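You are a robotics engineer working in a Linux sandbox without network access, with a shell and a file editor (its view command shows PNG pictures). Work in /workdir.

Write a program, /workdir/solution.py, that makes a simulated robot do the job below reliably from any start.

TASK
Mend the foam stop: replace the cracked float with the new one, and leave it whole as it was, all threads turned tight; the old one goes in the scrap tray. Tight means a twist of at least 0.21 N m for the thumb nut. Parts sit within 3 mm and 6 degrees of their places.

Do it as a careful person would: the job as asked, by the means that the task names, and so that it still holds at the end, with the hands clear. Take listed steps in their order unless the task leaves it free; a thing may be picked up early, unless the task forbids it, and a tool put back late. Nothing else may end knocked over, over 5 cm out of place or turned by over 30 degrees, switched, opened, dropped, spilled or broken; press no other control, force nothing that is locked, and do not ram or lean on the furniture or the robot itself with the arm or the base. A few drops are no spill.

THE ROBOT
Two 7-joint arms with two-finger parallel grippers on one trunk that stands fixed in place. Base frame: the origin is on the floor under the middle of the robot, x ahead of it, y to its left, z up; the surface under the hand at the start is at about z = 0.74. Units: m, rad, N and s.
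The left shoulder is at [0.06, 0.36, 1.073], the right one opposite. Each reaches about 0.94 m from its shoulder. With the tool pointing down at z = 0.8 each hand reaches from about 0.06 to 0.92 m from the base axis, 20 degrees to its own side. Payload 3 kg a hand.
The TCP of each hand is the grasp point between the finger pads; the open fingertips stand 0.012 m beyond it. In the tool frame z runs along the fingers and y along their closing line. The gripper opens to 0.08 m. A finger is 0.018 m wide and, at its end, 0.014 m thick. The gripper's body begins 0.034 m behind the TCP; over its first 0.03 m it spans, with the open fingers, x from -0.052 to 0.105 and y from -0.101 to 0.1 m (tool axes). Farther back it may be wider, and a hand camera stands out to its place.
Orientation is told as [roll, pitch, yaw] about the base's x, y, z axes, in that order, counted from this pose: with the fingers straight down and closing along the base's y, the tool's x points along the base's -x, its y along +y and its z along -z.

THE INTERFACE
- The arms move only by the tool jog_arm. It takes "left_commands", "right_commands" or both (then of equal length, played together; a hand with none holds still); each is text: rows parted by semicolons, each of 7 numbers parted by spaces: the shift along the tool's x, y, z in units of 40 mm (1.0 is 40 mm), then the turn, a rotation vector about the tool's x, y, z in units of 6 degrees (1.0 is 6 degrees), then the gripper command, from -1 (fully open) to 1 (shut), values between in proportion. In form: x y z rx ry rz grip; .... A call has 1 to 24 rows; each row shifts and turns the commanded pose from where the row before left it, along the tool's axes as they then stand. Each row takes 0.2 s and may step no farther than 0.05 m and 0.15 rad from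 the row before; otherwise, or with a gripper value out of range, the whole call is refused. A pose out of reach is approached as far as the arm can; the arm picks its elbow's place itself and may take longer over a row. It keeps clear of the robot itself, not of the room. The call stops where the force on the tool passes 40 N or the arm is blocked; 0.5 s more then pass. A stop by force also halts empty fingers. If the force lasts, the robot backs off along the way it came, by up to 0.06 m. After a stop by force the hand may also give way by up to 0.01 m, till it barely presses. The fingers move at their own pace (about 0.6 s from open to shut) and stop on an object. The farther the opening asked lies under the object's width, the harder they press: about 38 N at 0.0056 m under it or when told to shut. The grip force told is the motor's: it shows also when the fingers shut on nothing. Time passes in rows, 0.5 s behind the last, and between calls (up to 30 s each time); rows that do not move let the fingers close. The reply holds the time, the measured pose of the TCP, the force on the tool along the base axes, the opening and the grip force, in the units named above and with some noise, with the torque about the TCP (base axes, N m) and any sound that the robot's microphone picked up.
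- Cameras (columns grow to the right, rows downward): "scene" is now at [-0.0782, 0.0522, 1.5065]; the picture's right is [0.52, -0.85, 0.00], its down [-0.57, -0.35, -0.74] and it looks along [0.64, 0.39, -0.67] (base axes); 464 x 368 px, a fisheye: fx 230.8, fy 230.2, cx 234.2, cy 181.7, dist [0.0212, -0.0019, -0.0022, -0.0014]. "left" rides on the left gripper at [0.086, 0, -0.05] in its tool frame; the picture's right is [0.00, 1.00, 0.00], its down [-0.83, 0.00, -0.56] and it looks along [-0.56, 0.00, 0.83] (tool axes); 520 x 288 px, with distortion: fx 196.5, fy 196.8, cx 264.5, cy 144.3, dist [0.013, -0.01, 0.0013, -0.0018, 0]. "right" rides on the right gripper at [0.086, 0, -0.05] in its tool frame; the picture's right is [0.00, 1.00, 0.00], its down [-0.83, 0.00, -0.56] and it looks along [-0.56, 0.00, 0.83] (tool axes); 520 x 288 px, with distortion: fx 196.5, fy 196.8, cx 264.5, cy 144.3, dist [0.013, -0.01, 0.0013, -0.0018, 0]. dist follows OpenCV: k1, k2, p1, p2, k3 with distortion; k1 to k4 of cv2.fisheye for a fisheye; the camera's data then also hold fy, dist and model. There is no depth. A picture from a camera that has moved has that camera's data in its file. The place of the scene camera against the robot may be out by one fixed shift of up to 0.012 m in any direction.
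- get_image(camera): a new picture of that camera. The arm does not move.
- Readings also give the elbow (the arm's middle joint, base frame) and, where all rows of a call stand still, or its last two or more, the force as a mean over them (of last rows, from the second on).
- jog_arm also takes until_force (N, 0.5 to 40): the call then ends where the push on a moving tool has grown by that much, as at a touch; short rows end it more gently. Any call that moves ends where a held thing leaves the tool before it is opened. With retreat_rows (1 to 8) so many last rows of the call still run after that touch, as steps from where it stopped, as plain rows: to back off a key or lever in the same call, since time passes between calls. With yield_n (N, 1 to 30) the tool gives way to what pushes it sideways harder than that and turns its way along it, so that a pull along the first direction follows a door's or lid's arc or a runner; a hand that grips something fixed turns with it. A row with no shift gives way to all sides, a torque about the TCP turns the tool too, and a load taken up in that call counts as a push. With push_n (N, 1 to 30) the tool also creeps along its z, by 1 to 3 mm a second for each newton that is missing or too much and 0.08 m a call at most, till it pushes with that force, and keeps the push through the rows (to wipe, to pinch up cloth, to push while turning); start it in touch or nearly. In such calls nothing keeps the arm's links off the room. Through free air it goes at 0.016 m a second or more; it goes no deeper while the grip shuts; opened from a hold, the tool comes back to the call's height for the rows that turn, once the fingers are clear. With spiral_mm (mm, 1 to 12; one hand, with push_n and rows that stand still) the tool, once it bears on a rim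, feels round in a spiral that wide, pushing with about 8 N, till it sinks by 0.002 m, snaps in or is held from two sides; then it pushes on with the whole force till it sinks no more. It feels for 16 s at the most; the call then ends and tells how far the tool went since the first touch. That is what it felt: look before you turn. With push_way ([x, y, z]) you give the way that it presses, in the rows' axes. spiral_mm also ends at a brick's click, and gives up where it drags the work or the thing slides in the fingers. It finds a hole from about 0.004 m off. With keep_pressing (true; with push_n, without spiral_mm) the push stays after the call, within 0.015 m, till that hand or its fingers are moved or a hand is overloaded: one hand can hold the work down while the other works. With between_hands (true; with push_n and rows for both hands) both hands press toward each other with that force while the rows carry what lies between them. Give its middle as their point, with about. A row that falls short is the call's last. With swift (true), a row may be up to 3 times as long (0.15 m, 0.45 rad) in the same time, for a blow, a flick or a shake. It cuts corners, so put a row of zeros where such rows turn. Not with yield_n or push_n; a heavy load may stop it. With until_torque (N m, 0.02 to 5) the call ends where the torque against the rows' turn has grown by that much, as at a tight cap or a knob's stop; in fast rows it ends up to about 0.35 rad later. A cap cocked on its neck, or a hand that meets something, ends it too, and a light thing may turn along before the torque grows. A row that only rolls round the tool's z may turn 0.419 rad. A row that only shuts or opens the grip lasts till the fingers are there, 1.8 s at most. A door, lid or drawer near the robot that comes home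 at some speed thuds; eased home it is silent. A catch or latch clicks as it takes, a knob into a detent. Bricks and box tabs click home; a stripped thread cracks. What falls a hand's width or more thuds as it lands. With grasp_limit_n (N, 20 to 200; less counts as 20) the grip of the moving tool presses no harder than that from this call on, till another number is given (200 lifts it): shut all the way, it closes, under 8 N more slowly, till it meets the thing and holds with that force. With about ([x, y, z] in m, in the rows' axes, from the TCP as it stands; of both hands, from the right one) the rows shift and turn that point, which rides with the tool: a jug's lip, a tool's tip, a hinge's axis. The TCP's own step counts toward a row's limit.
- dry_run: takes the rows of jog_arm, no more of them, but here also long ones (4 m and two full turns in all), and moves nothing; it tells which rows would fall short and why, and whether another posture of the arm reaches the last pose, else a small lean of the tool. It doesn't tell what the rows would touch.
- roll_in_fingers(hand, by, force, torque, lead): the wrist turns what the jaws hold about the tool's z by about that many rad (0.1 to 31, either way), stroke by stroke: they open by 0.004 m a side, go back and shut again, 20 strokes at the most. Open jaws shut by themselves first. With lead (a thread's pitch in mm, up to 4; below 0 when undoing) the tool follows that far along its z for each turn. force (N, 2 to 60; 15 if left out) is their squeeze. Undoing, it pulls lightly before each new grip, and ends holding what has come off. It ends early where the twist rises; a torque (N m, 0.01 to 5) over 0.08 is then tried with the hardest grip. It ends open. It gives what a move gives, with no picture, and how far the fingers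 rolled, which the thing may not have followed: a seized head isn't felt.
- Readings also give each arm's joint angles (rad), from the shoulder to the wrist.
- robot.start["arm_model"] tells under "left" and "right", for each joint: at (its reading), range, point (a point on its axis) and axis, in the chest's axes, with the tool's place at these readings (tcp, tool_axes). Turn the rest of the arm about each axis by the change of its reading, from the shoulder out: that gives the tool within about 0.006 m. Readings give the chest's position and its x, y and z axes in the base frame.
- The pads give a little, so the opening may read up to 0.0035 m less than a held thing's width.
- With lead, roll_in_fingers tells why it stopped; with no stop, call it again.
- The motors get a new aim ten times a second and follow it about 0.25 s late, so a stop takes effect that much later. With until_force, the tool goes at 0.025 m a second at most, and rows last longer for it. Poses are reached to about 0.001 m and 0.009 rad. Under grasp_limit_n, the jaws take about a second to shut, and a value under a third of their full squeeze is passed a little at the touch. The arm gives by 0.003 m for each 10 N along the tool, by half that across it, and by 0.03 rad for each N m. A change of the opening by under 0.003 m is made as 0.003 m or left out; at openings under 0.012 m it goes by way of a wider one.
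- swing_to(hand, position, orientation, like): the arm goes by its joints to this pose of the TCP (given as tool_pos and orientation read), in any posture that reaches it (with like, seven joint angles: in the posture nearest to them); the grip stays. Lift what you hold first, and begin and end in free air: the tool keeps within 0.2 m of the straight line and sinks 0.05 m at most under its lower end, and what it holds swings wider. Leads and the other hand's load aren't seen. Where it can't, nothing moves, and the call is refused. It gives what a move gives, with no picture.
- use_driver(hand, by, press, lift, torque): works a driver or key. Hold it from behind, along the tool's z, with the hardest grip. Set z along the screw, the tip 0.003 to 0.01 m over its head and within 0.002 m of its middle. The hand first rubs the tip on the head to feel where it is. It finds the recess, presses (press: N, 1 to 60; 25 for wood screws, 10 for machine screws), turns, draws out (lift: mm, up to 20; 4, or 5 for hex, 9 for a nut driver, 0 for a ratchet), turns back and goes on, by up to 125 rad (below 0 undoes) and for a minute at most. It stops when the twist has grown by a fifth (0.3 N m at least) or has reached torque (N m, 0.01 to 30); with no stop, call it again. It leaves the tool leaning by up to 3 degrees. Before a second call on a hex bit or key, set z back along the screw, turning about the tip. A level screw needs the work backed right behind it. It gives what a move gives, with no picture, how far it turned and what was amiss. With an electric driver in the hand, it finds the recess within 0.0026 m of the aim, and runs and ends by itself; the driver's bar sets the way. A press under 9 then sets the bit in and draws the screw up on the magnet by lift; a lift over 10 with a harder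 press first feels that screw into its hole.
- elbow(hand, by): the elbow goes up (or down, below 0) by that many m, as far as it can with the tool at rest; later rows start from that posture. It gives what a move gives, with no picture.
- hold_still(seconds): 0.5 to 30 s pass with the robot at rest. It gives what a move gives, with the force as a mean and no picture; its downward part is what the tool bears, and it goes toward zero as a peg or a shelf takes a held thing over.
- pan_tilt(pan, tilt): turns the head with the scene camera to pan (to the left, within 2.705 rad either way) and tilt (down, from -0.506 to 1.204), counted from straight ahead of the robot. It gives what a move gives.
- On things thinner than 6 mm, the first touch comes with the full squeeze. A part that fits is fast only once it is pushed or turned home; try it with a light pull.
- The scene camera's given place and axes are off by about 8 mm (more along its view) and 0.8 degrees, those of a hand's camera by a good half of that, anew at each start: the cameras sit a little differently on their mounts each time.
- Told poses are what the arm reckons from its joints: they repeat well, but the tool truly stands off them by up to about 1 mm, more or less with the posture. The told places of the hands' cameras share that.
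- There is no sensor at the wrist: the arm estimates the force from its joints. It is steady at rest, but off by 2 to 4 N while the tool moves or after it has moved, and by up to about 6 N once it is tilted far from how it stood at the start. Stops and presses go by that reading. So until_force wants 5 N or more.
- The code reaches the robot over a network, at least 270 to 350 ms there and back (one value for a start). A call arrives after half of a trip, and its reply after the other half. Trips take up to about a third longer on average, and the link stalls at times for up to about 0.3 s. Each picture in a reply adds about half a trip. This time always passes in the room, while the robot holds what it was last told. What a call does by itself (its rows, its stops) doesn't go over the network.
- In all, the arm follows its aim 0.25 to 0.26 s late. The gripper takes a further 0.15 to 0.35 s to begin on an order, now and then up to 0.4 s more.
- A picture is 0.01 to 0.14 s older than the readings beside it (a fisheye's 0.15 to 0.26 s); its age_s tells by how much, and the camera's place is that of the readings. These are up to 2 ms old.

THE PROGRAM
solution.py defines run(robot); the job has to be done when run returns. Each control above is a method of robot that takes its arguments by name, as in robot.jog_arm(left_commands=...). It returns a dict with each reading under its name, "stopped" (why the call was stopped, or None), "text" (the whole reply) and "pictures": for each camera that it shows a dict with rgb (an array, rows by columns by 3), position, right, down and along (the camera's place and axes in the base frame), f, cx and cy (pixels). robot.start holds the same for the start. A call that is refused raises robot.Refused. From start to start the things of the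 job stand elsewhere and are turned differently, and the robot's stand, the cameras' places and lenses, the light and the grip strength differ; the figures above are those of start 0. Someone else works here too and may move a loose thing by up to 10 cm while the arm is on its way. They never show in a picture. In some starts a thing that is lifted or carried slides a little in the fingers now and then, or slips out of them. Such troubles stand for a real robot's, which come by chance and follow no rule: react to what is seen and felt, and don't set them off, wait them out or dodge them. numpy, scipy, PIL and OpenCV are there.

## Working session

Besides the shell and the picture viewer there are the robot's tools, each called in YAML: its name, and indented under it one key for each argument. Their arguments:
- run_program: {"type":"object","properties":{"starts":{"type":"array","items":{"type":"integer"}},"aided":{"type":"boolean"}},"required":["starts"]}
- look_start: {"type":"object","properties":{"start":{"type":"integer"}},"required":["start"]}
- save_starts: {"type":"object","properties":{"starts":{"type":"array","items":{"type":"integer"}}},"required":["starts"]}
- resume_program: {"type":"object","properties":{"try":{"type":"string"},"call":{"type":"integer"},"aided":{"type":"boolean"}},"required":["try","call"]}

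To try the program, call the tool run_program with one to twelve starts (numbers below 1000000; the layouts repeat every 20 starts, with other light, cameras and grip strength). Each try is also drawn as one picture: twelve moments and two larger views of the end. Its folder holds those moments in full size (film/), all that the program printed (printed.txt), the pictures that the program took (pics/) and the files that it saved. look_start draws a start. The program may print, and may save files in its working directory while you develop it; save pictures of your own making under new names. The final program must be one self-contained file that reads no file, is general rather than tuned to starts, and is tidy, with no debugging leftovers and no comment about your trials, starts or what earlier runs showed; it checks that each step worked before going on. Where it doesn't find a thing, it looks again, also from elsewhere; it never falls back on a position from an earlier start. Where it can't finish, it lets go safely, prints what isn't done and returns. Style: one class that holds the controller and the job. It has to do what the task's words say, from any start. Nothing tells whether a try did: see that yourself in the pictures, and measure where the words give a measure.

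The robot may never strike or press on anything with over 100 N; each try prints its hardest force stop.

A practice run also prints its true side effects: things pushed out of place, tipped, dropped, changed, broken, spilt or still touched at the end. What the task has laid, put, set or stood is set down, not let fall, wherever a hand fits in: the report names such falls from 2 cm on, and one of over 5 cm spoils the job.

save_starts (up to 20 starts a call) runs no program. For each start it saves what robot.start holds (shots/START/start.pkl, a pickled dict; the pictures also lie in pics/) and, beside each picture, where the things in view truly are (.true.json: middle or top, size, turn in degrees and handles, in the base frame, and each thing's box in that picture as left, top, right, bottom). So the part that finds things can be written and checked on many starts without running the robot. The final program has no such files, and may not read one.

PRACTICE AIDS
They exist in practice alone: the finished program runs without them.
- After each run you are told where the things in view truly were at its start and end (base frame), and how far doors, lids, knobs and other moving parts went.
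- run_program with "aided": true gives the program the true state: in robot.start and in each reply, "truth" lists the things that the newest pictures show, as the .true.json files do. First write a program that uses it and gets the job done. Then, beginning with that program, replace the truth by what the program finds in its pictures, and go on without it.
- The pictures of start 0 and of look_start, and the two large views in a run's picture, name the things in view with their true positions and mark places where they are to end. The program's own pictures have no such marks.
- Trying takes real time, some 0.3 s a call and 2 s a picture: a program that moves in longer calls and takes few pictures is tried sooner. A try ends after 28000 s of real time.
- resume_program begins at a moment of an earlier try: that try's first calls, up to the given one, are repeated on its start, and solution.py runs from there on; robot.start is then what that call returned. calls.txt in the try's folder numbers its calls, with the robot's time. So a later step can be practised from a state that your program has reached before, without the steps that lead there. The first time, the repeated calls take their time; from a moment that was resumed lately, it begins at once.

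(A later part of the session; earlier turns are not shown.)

```bash
cd /workdir/dev && wc -l main.py && cat build.sh && sed -n 1,420p main.py
```

```text
1194 main.py
#!/bin/sh
cd /workdir; cat dev/main.py dev/wrap.py "$@" > solution.py; python -c "import ast;ast.parse(open('solution.py').read())"
"""Mends the foam stop: the thumb nut, the head and the sight tube come off, the cracked float goes into
the scrap tray, the new float goes onto the rod, and the rest goes back with the nut turned tight.

The hand cameras are calibrated on the nut; parts are found by fitting the edges of their turned shapes
to the pictures. A hand's pose is [x, y, z, roll, tilt, yaw], as the robot reads it.
"""
from functools import cache
from itertools import product
from types import SimpleNamespace

import cv2
import numpy as np
from scipy.spatial.transform import Rotation

UP = np.array([0.0, 0.0, 1.0])
SIDE = {"left": 1, "right": -1}
SHOULDER = {hand: np.array([0.06, 0.36 * side]) for hand, side in SIDE.items()}
SHOULDER_HEIGHT, UPPER_ARM, FOREARM, WRIST_OFFSET, HAND_LENGTH = 1.073, 0.327, 0.393, 0.088, 0.207
WRIST_TURNS = np.radians(np.arange(-105, 196, 15))  # yaw of the right hand against its arm; the left is mirrored
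TILT, BACK_TILT = 0.87, -0.45  # how far a hand can lean either way at the table; TILT takes the palm past the rod
HOVER = 0.085  # height over a grip from which a part is looked at
SQUEEZE = 0.003  # the jaws close only this far under a part's width, so that they cannot flick it away
WOOD = (0.32, 0.38)  # the table's colour, to which pictures are balanced: log of red over green, and of green over blue
FAINT = 0.23  # share of its edges by which a part counts as seen where it is known to be


def turned_part(label, sections, seat, tilt, rise, plain, reversible):
    """A round part: its half sections (radius and height in mm, anticlockwise), the height of its middle
    over the table when fitted, the hand's tilt and height over that middle for fitting it, and the share
    of its edges by which it counts as seen anywhere."""
    sections = np.array(sections, float) / 1000
    return SimpleNamespace(label=label, sections=sections, radius=sections[..., 0].max(), half=sections[..., 1].max(),
                           seat=seat, tilt=tilt, rise=rise, plain=plain, reversible=reversible)


NUT = [[(4.2, -10), (9, -10), (9, -3.7), (16.4, -3.7), (16.4, 10), (4.2, 10)]]
HEAD = [[(4.3, -13), (18, -13), (18, -3.2), (26.6, -3.2), (26.5, 13), (4.3, 13)]]
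TUBE = [[(21.9, h), (25.3, h), (25.3, h + 1.4), (21.9, h + 1.4)] for h in (-40, 38.6)]  # its two frosted rims
FLOAT = [[(4.8, -17.2), (6.6, -19), (12, -19), (17, -13.8), (17, 13.8), (12, 19), (6.6, 19), (4.8, 17.2)]]
PARTS = {
    "nut": turned_part("thumb nut", NUT, 0.153, 0.0, 0.005, 0.35, False),
    "head": turned_part("chamber head", HEAD, 0.130, 0.0, 0.003, 0.45, False),
    "tube": turned_part("sight tube", TUBE, 0.085, TILT, 0.024, 0.46, True),
    "old": turned_part("cracked float", FLOAT, 0.072, TILT, 0.008, 0.4, True),
    "new": turned_part("new float", FLOAT, 0.072, TILT, 0.007, 0.35, True),
}
ROD_TOP, THREAD, PITCH_MM, TIGHT = 0.157, 0.007, 1.25, 0.21  # THREAD: the nut's travel from loose to home
PLATE, TRAY, TRAY_HEIGHT, TRAY_FLOOR = (0.14, 0.10), (0.13, 0.10), 0.028, 0.004
TALL, TALL_LEAN = 0.28, 0.28  # height granted to the leaflet, and the slope by which its face leans away at least

CELL = 0.003
GRID = np.stack(np.meshgrid(np.arange(0.12, 1.1, CELL), np.arange(-0.7, 0.7, CELL), indexing="ij"), axis=-1)


# Geometry

def unit(vectors):
    return vectors / np.maximum(np.linalg.norm(vectors, axis=-1, keepdims=True), 1e-12)


def ramp(x, zero, one):
    return np.clip((x - zero) / (one - zero), 0.0, 1.0)


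def wrap(angle):
    return (angle + np.pi) % (2 * np.pi) - np.pi


def level(angle):
    """Level unit vectors with these headings."""
    return np.stack([np.cos(angle), np.sin(angle), np.zeros_like(angle)], axis=-1)


def heading(vector):
    return np.arctan2(vector[1], vector[0])


def gap(a, b):
    """Distance as seen from above."""
    return np.linalg.norm(a[..., :2] - b[..., :2], axis=-1)


def circle(radius, height, count):
    return radius * level(np.linspace(0, 2 * np.pi, count, endpoint=False)) + height * UP


def turn(vector):
    return cv2.Rodrigues(np.asarray(vector, float))[0]


def frame_of(axis):
    """Axes (columns) whose third is `axis`."""
    x = unit(np.cross([0.0, 1.0, 0.0] if abs(axis[1]) < 0.9 else [1.0, 0.0, 0.0], axis))
    return np.column_stack([x, np.cross(axis, x), axis])


def tool_axes(pose):
    return Rotation.from_euler("xyz", pose[..., 3:]).as_matrix() * [-1, 1, -1]


def shifted(pose, shift):
    return pose + np.r_[shift, 0, 0, 0]


def half_height(name, axis):
    """Half the height that a part takes up with its axis this way."""
    kind = PARTS[name]
    return kind.half * abs(axis[2]) + kind.radius * np.hypot(axis[0], axis[1])


def same_way(name, axis, other):
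    return (abs(axis @ other) if PARTS[name].reversible else axis @ other) > 0.96


def resting_axes(name):
    """The ways a part can rest on the table: on an end, or on its side at some heading."""
    if PARTS[name].reversible:
        return [UP, *level(np.radians(np.arange(0, 180, 20)))]
    return [UP, -UP, *level(np.radians(np.arange(0, 360, 30)))]


def gripped(axis):
    """The axis, in the tool's axes, into which closing fingers turn a part: along their line or across it."""
    return unit(axis * ([0, 1, 0] if abs(axis[1]) > 0.7 else [1, 0, 1]))


def lean(name, axis, tilts):
    """How far from upright a part is that has this axis in a tool of those tilts."""
    up = np.sin(tilts) * axis[0] - np.cos(tilts) * axis[2]
    return np.arccos(np.clip(np.abs(up) if PARTS[name].reversible else up, -1, 1))


def resting_tilt(name, axis):
    """For a part with this axis in the tool's axes: the tilt at which it is set down most nearly upright,
    and the quarter turns that it then still lacks, plus the angle by which it has to settle."""
    tilts = np.linspace(BACK_TILT, TILT, 133)
    leans = lean(name, axis, tilts)
    quarters = np.round(leans / (np.pi / 2))
    settle = np.abs(leans - quarters * np.pi / 2)
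    lack = quarters + settle + 3 * (settle > 0.4) + 0.001 * np.abs(tilts)
    return tilts[lack.argmin()], lack.min()


def sweep(profile, ys):
    """Points every few millimetres along a profile in the tool's x and z, repeated at each y."""
    corners = np.array(profile)
    return [(x, y, z) for a, b in zip(corners, corners[1:])
            for x, z in np.linspace(a, b, int(np.linalg.norm(b - a) / 0.008) + 2) for y in ys]


def hand_points(opening):
    """Points on the fingers, the palm, its socket and the camera, in the tool's axes."""
    fingers = [(x, side * (opening / 2 + y), z) for x in (-0.009, 0, 0.009) for side in (-1, 1)
               for y, z in ((0, 0.012), (0.007, 0.012), (0.014, 0.012), (0.02, -0.012))]
    half = [(0.02, -0.034), (0.032, -0.044), (0.032, -0.095)]
    palm = sweep([(-x, z) for x, z in half[::-1]] + half, np.linspace(-0.101, 0.101, 15))
    socket = sweep([(-0.038, -0.045), (-0.052, -0.045), (-0.052, -0.09)], (-0.018, -0.006, 0.006, 0.018))
    camera = sweep([(0.055, -0.07), (0.072, -0.04), (0.112, -0.04), (0.112, -0.085)], (-0.018, 0, 0.018))
    return np.vstack([fingers, palm, socket, camera])


def arm_spheres(hand, poses):
    """Spheres around the wrist and the forearm, the elbow being up: their middles for each pose, and their radii."""
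    along, shoulder = tool_axes(poses)[..., 2], np.r_[SHOULDER[hand], SHOULDER_HEIGHT]
    wrist = hub = poses[:, :3] - HAND_LENGTH * along
    for _ in range(3):
        span = np.linalg.norm(wrist - shoulder, axis=1, keepdims=True)
        out = (wrist - shoulder) / span
        way = np.clip((span ** 2 + UPPER_ARM ** 2 - FOREARM ** 2) / (2 * span), -UPPER_ARM, UPPER_ARM)
        elbow = shoulder + way * out + np.sqrt(UPPER_ARM ** 2 - way ** 2) * unit(UP - out[:, 2:] * out)
        back = unit(elbow - wrist)
        side = unit(np.cross(along, back))
        wrist = hub + WRIST_OFFSET * np.cross(side, along)
    spheres = [(hub + way * along, radius) for way, radius in ((0.07, 0.068), (0.01, 0.068), (-0.04, 0.058))]
    spheres += [(wrist + way * back - aside * SIDE[hand] * side, radius) for way, aside, radius in (
        (0, 0, 0.06), (0, 0.075, 0.06), (0.08, 0.085, 0.05), (0.16, 0.06, 0.065), (0.24, 0.01, 0.075), (0.35, 0, 0.08))]
    return np.stack([middle for middle, _ in spheres], axis=1), np.array([radius for _, radius in spheres])


def strain(hand, pose):
    """A rough measure of how awkward a pose is for the arm: stretched, folded, or with the wrist bent or wound."""
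    along = tool_axes(pose)[:, 2]
    wrist = pose[:2] - HAND_LENGTH * along[:2] - SHOULDER[hand]
    wound = SIDE[hand] * (heading(pose[:2] - SHOULDER[hand]) - pose[5])
    return (((np.linalg.norm(wrist) - 0.54) / 0.23) ** 4 + ((wound - 0.8) / 2.9) ** 4
            + 8 * max(along[:2] @ unit(wrist) - 0.3, 0) ** 2)


# Pictures

def make_view(picture, pose, opening):
    """A hand camera's picture, with that hand's pose and opening and a colour cue (0 to 1) for each thing."""
    rgb = picture["rgb"].astype(np.float32)
    soft = cv2.GaussianBlur(rgb, (0, 0), 0.8)
    log = np.log(soft + 8)
    a, b, value = log[..., 0] - log[..., 1], log[..., 1] - log[..., 2], soft.max(axis=2)
    warm = (a + b > 0.2) & (np.abs(a - b) < 0.25)
    shade = np.ones_like(value)
    if warm.mean() > 0.1:
        a, b = a + WOOD[0] - np.median(a[warm]), b + WOOD[1] - np.median(b[warm])
        shade = value / np.median(value[warm])
    lit_cork = ramp(b - a, -0.14, 0.21) * ramp(a + b, 0.2, 0.35) * ramp(np.minimum(a, b - 0.1), 0.5, 0.4)
    shaded_cork = ramp(a, 0.35, 0.45) * ramp(b, 0.3, 0.42) * ramp(b, 0.75, 0.65) * ramp(shade, 0.95, 0.75)
    grey = ramp(a, 0.28, 0.14) * ramp(a + b, -0.6, -0.35)
    streak = ramp(cv2.morphologyEx(log.min(axis=2), cv2.MORPH_TOPHAT, np.ones((17, 17), np.uint8)), 0.2, 0.55)
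    cues = {
        "wood": ramp(a + b, 0.25, 0.4) * ramp(np.abs(a - b), 0.25, 0.17) * ramp(a + b, 1.1, 0.95) * (shade > 0.3),
        "tray": ramp(a - b, 0.3, 0.5) * ramp(a, 0.45, 0.6),
        "nut": ramp(-(a + b), 0.25, 0.6),
        "head": grey * ramp(value, 225, 190),
        "rims": grey * streak,
        "tube": grey * (0.6 + 0.4 * streak),
        "old": np.maximum(lit_cork, shaded_cork),
        "new": ramp(a + b, 0.78, 0.98) * ramp(b - 0.5 * a, 0.0, 0.12) * ramp(a, 0.36, 0.44) * ramp(value, 50, 90),
    }
    return SimpleNamespace(
        lab=cv2.cvtColor(cv2.GaussianBlur(rgb, (0, 0), 0.6) / 255, cv2.COLOR_RGB2Lab), cues=cues,
        eye=np.array(picture["position"], float),
        axes=np.array([picture["right"], picture["down"], picture["along"]], float),
        focal=np.array([picture["f"], picture["fy"]]), middle=np.array([picture["cx"], picture["cy"]]),
        dist=np.array(picture["dist"], float), tcp=pose[:3], tool=tool_axes(pose), opening=opening)


def remount(view, error):
    """The view with its camera shifted by error[:3] and turned by error[3:], in its own axes."""
    return SimpleNamespace(**{**vars(view), "eye": view.eye + error[:3] @ view.axes,
                              "axes": turn(error[3:]) @ view.axes})


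def project(view, points):
    """Pixels of points in the base frame; far outside the picture for what the lens does not cover."""
    q = (points - view.eye) @ view.axes.T
    depth = np.maximum(q[..., 2], 1e-6)
    x, y = q[..., 0] / depth, q[..., 1] / depth
    r2 = np.minimum(x * x + y * y, 4.0)
    k1, k2, p1, p2, k3 = view.dist
    gain = 1 + r2 * (k1 + r2 * (k2 + r2 * k3))
    bent = np.stack([x * gain + 2 * p1 * x * y + p2 * (r2 + 2 * x * x),
                     y * gain + p1 * (r2 + 2 * y * y) + 2 * p2 * x * y], axis=-1)
    return np.where((r2 < 4.0)[..., None], bent * view.focal + view.middle, -1e3)


def sample(image, pixels):
    at = pixels.astype(np.float32)
    return cv2.remap(image, at[..., 0], at[..., 1], cv2.INTER_LINEAR, borderMode=cv2.BORDER_REPLICATE)


def in_sight(view, points):
    """The points' pixels, and which of them lie in the picture and are not hidden by the hand's own fingers."""
    pixels = project(view, points)
    height, width = view.lab.shape[:2]
    seen = np.all((pixels > 1) & (pixels < [width - 2, height - 2]), axis=-1)
    eye = (view.eye - view.tcp) @ view.tool
    ray = (points - view.eye) @ view.tool
    for x in (0.011, -0.011):
        share = (x - eye[0]) / np.minimum(ray[..., 0], -1e-6)
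        y, z = np.abs(eye[1] + share * ray[..., 1]) - view.opening / 2, eye[2] + share * ray[..., 2]
        seen &= ~((share < 1) & (z < 0.014) & (y > -0.001) & (y < 0.02 + np.maximum(-z, 0)))
    return pixels, seen


def plan_view(view, cue, height):
    """A cue as it lies on the grid at this height, 0 where that is out of sight, and the cells in sight."""
    pixels, seen = in_sight(view, np.dstack([GRID, np.full(GRID.shape[:2], height)]))
    return sample(cue, pixels) * seen, seen


def blobs(plan, radius):
    """High where a patch of about that radius stands out on the grid."""
    return cv2.GaussianBlur(plan, (0, 0), 0.75 * radius / CELL) - cv2.GaussianBlur(plan, (0, 0), 1.9 * radius / CELL)


def peaks(plan, least, count):
    """The cells of the highest peaks on the grid, highest first."""
    cells = np.argwhere((plan > least) & (plan == cv2.dilate(plan, np.ones((11, 11), np.uint8))))
    return sorted(map(tuple, cells), key=lambda cell: -plan[cell])[:count]


def match_rectangle(plan, size, allowed):
    """The rectangle, centred on an allowed cell, where `plan` is most positive inside and most negative
    just outside: how well it matches (up to 1), its middle and its heading."""
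    steps = np.arange(-36, 37) * CELL
    offsets = np.stack(np.meshgrid(steps, steps, indexing="ij"), axis=-1)
    best = (-1.0, None, None)
    for angle in np.radians(np.arange(0, 180, 6)):
        beyond = np.max(np.abs(offsets @ turn(angle * UP)[:2, :2]) - np.array(size) / 2, axis=-1)
        kernel = (beyond < 0) * 1.0 - ((beyond > 0) & (beyond < 0.02))
        match = cv2.filter2D(plan, -1, kernel / np.abs(kernel).sum(), borderType=cv2.BORDER_CONSTANT) * allowed
        if match.max() > best[0]:
            best = (match.max(), GRID[np.unravel_index(match.argmax(), match.shape)], angle)
    return best


def inside_section(section, points):
    """Which points (in the part's axes) lie in the solid that the section sweeps."""
    r, h = np.hypot(points[..., 0], points[..., 1]), points[..., 2]
    inside = np.zeros(r.shape, bool)
    for (r0, h0), (r1, h1) in zip(section, np.roll(section, -1, axis=0)):
        if h0 != h1:
            inside ^= ((h0 > h) != (h1 > h)) & (r < r0 + (h - h0) * (r1 - r0) / (h1 - h0))
    return inside


def edge_points(name, eye, focal):
    """Edges of a part as seen from `eye`, in the part's axes: points, outward directions, the steps from
    point to point, and which of them lie on its outline."""
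    kind, opaque, edges = PARTS[name], name != "tube", []
    spacing = max(2.0 * np.linalg.norm(eye) / focal, 0.0012)

    def flank(r, h, side):
        normal = unit(np.array([side[1], -side[0]]))
        cosine = (r - normal[1] / normal[0] * (eye[2] - h)) / max(np.hypot(*eye[:2]), 1e-9)
        for sign in (1, -1) if abs(cosine) < 1 else ():
            radial = level(heading(eye) + sign * np.arccos(cosine))
            along, count = side[0] * radial + side[1] * UP, int(np.linalg.norm(side) / spacing) + 1
            line = r * radial + h * UP + (np.arange(count) + 0.5)[:, None] / count * along
            face = normal[0] * radial + normal[1] * UP
            edges.append([line, 0 * line + face, 0 * line + along / count, np.ones(count, bool)])

    for section in kind.sections:
        sides = np.roll(section, -1, axis=0) - section
        normals = unit(np.column_stack([sides[:, 1], -sides[:, 0]]))
        for i, (r, h) in enumerate(section):
            if sides[i - 1, 0] * sides[i, 1] > sides[i - 1, 1] * sides[i, 0]:
                radial = circle(1, 0, int(2 * np.pi * r / spacing) + 6)
                ring = r * radial + h * UP
                faces = [n[0] * radial + n[1] * UP for n in (normals[i - 1], normals[i])]
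                facing = sum(np.sum(face * (eye - ring), axis=1) > 0 for face in faces)
                keep = facing >= 1 if opaque else facing == 1
                steps = np.cross(UP, radial) * 2 * np.pi * r / len(ring)
                edges.append([a[keep] for a in (ring, sum(faces), steps, (facing == 1) & (r > 0.008))])
            if normals[i, 0] > 0.1 and opaque:
                flank(r, h, sides[i])
    points, outward, steps, outline = (np.concatenate(column) for column in zip(*edges))
    if not opaque:
        return points, outward, steps, outline
    sight = np.geomspace(0.0008, 0.05, 14)[:, None, None] * unit(eye - points)
    lifted = points + 0.0002 * unit(outward)
    free = ~inside_section(kind.sections[0], lifted + sight).any(axis=0)
    outline &= ~inside_section(kind.sections[0], lifted - sight).any(axis=0)
    return points[free], outward[free], steps[free], outline[free]


def find_edges(view, name, centre, frame, reach):
    """Searches `reach` pixels across each modelled edge. Gives for each of the model's points (in the part's axes)
    the direction of search, the pixel found, how clear the edge is there, and the length that it stands for."""
    local, outward, steps, outline = edge_points(name, (view.eye - centre) @ frame, view.focal[0])
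    points = centre + local @ frame.T
    pixels, seen = in_sight(view, points)
    strokes = 10 * (project(view, points + 0.1 * steps @ frame.T) - pixels)
    across = unit(strokes)[:, ::-1] * [1, -1]
    across *= np.sign(np.sum(across * (project(view, points + 1e-4 * outward @ frame.T) - pixels), axis=1))[:, None]
    offsets = np.arange(-reach - 2.5, reach + 2.6, 0.5)
    lines = pixels[:, None] + offsets[None, :, None] * across[:, None]
    lab, cue = sample(view.lab, lines), sample(view.cues[name], lines)
    slope = np.linalg.norm(lab[:, 6:-4] - lab[:, 4:-6], axis=2)
    inner, outer = np.maximum(cue[:, :-10], cue[:, 2:-8]), cue[:, 8:-2]
    gate = np.where(outline[:, None], np.clip(inner - 0.8 * outer, 0, 1), np.maximum(inner, outer))
    offsets = offsets[5:-5]
    peak = np.zeros(slope.shape, bool)
    peak[:, 1:-1] = (slope[:, 1:-1] >= slope[:, :-2]) & (slope[:, 1:-1] > slope[:, 2:])
    merit = np.sqrt(slope) * gate * peak * np.exp(-0.5 * (offsets / reach) ** 2)
    best, row = np.clip(merit.argmax(axis=1), 1, len(offsets) - 2), np.arange(len(local))
    low, top, high = slope[row, best - 1], slope[row, best], slope[row, best + 1]
    shift = offsets[best] + 0.25 * np.clip((low - high) / np.minimum(low - 2 * top + high, -1e-6), -1, 1)
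    return SimpleNamespace(
        local=local, across=across, pixels=pixels + shift[:, None] * across, outline=outline,
        clear=ramp(top, 1.5, 5.0) * ramp(gate[row, best], 0.1, 0.5) * peak[row, best] * seen,
        length=np.where(seen, np.clip(np.linalg.norm(strokes, axis=1), 0.01, 5), 2))


def fit_edges(scene, spread, reaches=(0.008, 0.006, 0.004, 0.002, 0.001, 0.001)):
    """Adjusts the unknowns x, zero within `spread` beforehand, till the modelled edges lie on those in the
    pictures. scene(x) lists (view, name, centre, frame). Returns x, the share of the edges that is matched all
    round, and the evidence for x: the length of the edges matched, less a part of the rest."""
    x = np.zeros(len(spread))
    scale = np.mean([view.focal[0] / np.linalg.norm(centre - view.eye) for view, _, centre, _ in scene(x)])
    for reach in np.clip(np.round(scale * np.array(reaches)), 2, 30):
        if any(np.linalg.norm(centre - view.eye) < 0.045 for view, _, centre, _ in scene(x)):
            return x, 0.0, 0.0
        found = [find_edges(*item, reach) for item in scene(x)]
        across, outline, clear, length = (np.concatenate([getattr(edges, field) for edges in found])
                                          for field in ("across", "outline", "clear", "length"))
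        weight = clear * length / length.mean()
        if weight.mean() < 0.1:
            return x, 0.0, 0.0

        def misses(values):
            offsets = [project(view, centre + edges.local @ frame.T) - edges.pixels
                       for (view, _, centre, frame), edges in zip(scene(values), found)]
            return np.sum(across * np.vstack(offsets), axis=1)

        miss = misses(x)
        slopes = np.column_stack([(misses(x + step) - miss) / 0.01 for step in np.diag(0.01 * spread)])
        move = np.zeros(len(x))
        for width in reach * np.array([0.6, 0.4, 0.3, 0.3]):
            weighted = slopes.T * weight / (1 + ((miss + slopes @ move) / width) ** 2) ** 2
            move = -np.linalg.solve(weighted @ slopes + 4 * np.eye(len(x)), weighted @ miss + 4 * x / spread)
        x = x + move * spread
    matched = clear * np.exp(-0.5 * ((miss + slopes @ move) / np.hypot(0.6, 0.0004 * scale)) ** 2)
    expected = np.where(outline, 1, 0.5)
    sides = np.maximum(circle(1, 0, 8)[:, :2] @ across.T, 0) ** 8 * length * expected
    shares = sides @ matched / (sides.sum(axis=1) + 1e-9)
    return x, np.sort(shares)[:7].mean(), length @ (matched - 0.4 * expected) / scale


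def fit_part(view, name, centre, axis, spread, basis=np.eye(3)):
    """The part's pose near the given one. `spread` tells how far it may be shifted along, and turned about,
    the columns of `basis`."""
    start = frame_of(axis)

    def pose(x):
        return centre + basis @ x[:3], turn(basis @ x[3:]) @ start

    x, score, evidence = fit_edges(lambda x: [(view, name, *pose(x))], np.array(spread))
    centre, frame = pose(x)
    return SimpleNamespace(centre=centre, axis=frame[:, 2], score=score, evidence=evidence)


def best_fit(fits, least=FAINT):
```

```bash
cd /workdir/dev && cat wrap.py
```

```text
# ---- development wrapper (not part of the final program)
import time as _time
np.set_printoptions(precision=4, suppress=True, linewidth=220)
_TN = {v.label: k for k, v in PARTS.items()}


_ARM = []; _LOOKS = []


class _Spy:
    def __init__(self, robot):
        self._r = robot; self.start = robot.start; self.Refused = robot.Refused; self.n = 0; self.truth = {}; self.t = 0; self.npic = 0
        self._upd(robot.start)
    def _upd(self, r):
        self.t = r.get('time_s', self.t)
        for t in r.get('truth') or []:
            if 'centre' in t: self.truth[_TN.get(t['name'], t['name'])] = t
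    def __getattr__(self, k):
        f = getattr(self._r, k)
        def g(**kw):
            self.n += 1
            if self.n > 750: raise SystemError('too many calls')
            r = f(**kw); self._upd(r)
            if 'right_elbow' in r: _ARM.append({k2: r[k2] for k2 in r if k2.endswith(('elbow', 'angles', 'tool_pos', 'orientation'))})
            if k == 'dry_run':
                if 'fall short' in r['text']: print('   dry', r['text'][:200].replace('\n', ' '))
            elif r.get('stopped') and 'as much as was asked' not in r['stopped']: print(f'   [{self.n} t={self.t:.0f}] {k} stopped: {r["stopped"]}')
            return r
        return g


def _err(j, name, centre):
    t = j.robot.truth.get(name)
    return '' if t is None else f' err(mm) {np.round(1000 * (centre - np.array(t["centre"])), 1)} tilt {t.get("tilt")} yaw {t.get("yaw")}'


def _trace(name, after=None):
    f = getattr(FoamStopJob, name)
    def g(self, *a, **k):
        args = ' '.join(str(x) for x in a if isinstance(x, (str, bool)))
        if not after: print(f'[{self.robot.n} t={self.robot.t:.0f}] {name} {args}')
        r = f(self, *a, **k)
        if after: print(f'[{self.robot.n} t={self.robot.t:.0f}]   {name} {args}: {after(self, r, *a)}')
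        return r
    setattr(FoamStopJob, name, g)


def _part(j, name):
    p = j.parts[name]
    return 'None' if not p else f'{p.centre} ax {p.axis} sure {p.sure}' + _err(j, name, p.centre)


_bf = best_fit
_last = [None, None]
def best_fit(fits, least=FAINT):
    fits = list(fits); r = _bf(fits, least)
    _last[1] = _last[0]; _last[0] = round(max([f.score for f in fits if f] + [0]), 2)
    return r


_trace('close_jaws', lambda j, r, hand, o: f'{o:.4f} -> {j.state[hand + "_opening"]} {j.state[hand + "_grasp_force"]} N')
for _n in ('pick', 'put_aside', 'put_in_tray', 'put_on_rod', 'tighten', 'recover', 'clear_hands', 'search', 'unscrew', 'release'): _trace(_n)
_trace('confirm', lambda j, r, hand, name: f'sc {_last[0]} ' + _part(j, name))
_trace('inspect', lambda j, r: f'{j.held.name} sc {_last[1]} {_last[0]} c {1000 * j.held.centre} ax {j.held.axis}' + _err(j, j.held.name, j.load()[0]))
_trace('calibrate', lambda j, r, hand: f'{len(r)} views mount {j.mount[hand]} rod {j.rod[hand]}' + _err(j, 'nut', j.rod[hand] + 0.153 * UP))
_trace('survey', lambda j, r: f'table {j.table:.4f} pipes {np.degrees(j.pipes):.0f} new {_last[0]} {_part(j, "new")}')
_trace('spot_tray', lambda j, r, v: 'None' if not r else f'{r.centre} {np.degrees(heading(r.axes[:, 0])):.0f}' + _err(j, 'scrap tray', r.centre))
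_trace('choose', lambda j, r, ps, purpose: f'{r[0]} {r[1]} cost {[round(float(p[0]), 2) for p in ps if p[2] is r[1]]} of {len(ps)}')
_trace('nip_up', lambda j, r, hand: f'{r:.3f}')
_trace('twists', lambda j, r, hand, n: f'{r} grip {j.state[hand + "_grasp_force"]}')
_trace('lower', lambda j, r, hand, d, s: f'by {d:.4f} touched {r} z {j.aim[hand][2]:.4f} F {j.state[hand + "_ft_force"]}')


_look = FoamStopJob.look
def _look2(self, hand):
    n0 = len(_PICS); v = _look(self, hand)
    _LOOKS.append(dict(n=self.robot.n, hand=hand, pic=_PICS.pop(), pose=self.measured(hand), opening=v.opening, mount=self.mount[hand], truth=dict(self.robot.truth), held=self.held and dict(vars(self.held)), step=self._k))
    return v
FoamStopJob.look = _look2
_PICS = []; _mv = make_view
def make_view(p, *a):
    _PICS.append({**p, 'rgb': cv2.imencode('.png', p['rgb'])[1]}); return _mv(p, *a)

RESUME = None
import pickle as _pk


def _step(name):
    f = getattr(FoamStopJob, name)
    def g(self, *a):
        if getattr(self, '_in', False): return f(self, *a)
        self._k = getattr(self, '_k', 0) + 1
        if RESUME and self._k < RESUME[1]: return
        if RESUME and self._k == RESUME[1]:
            d = _pk.load(open(f'/workdir/runs/{RESUME[0]}/step{self._k}.pkl', 'rb')); self.robot.n = d.pop('n'); vars(self).update(d); self.last_place.update({n: p.centre for n, p in self.parts.items() if p})
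            self.aim = {h: self.measured(h) for h in SIDE}
            self.map_table([remount(_mv({**l['pic'], 'rgb': cv2.imdecode(l['pic']['rgb'], 1)}, l['pose'], l['opening']), l['mount']) for l in _pk.load(open(f'/workdir/runs/{RESUME[0]}/data.pkl', 'rb'))[1] if l['step'] == 1])
            if len(RESUME) > 2: self.parts[RESUME[2]] = None; self.last_place[RESUME[2]] = self.aim[RESUME[3]][:3]
        print(f'=== step {self._k} at call {self.robot.n}')
        _pk.dump({**{k: v for k, v in vars(self).items() if k not in ('robot', 'state')}, 'n': self.robot.n}, open(f'step{self._k}.pkl', 'wb'))
        self._in = True
        try: return f(self, *a)
        finally: self._in = False
    setattr(FoamStopJob, name, g)


_step('persist')


def run(robot):
    try:
        FoamStopJob(_Spy(robot)).run()
    except Exception:
        import traceback; print(traceback.format_exc())
    _pk.dump((_ARM, _LOOKS), open('data.pkl', 'wb'))
    print('\n' * 3000)
```

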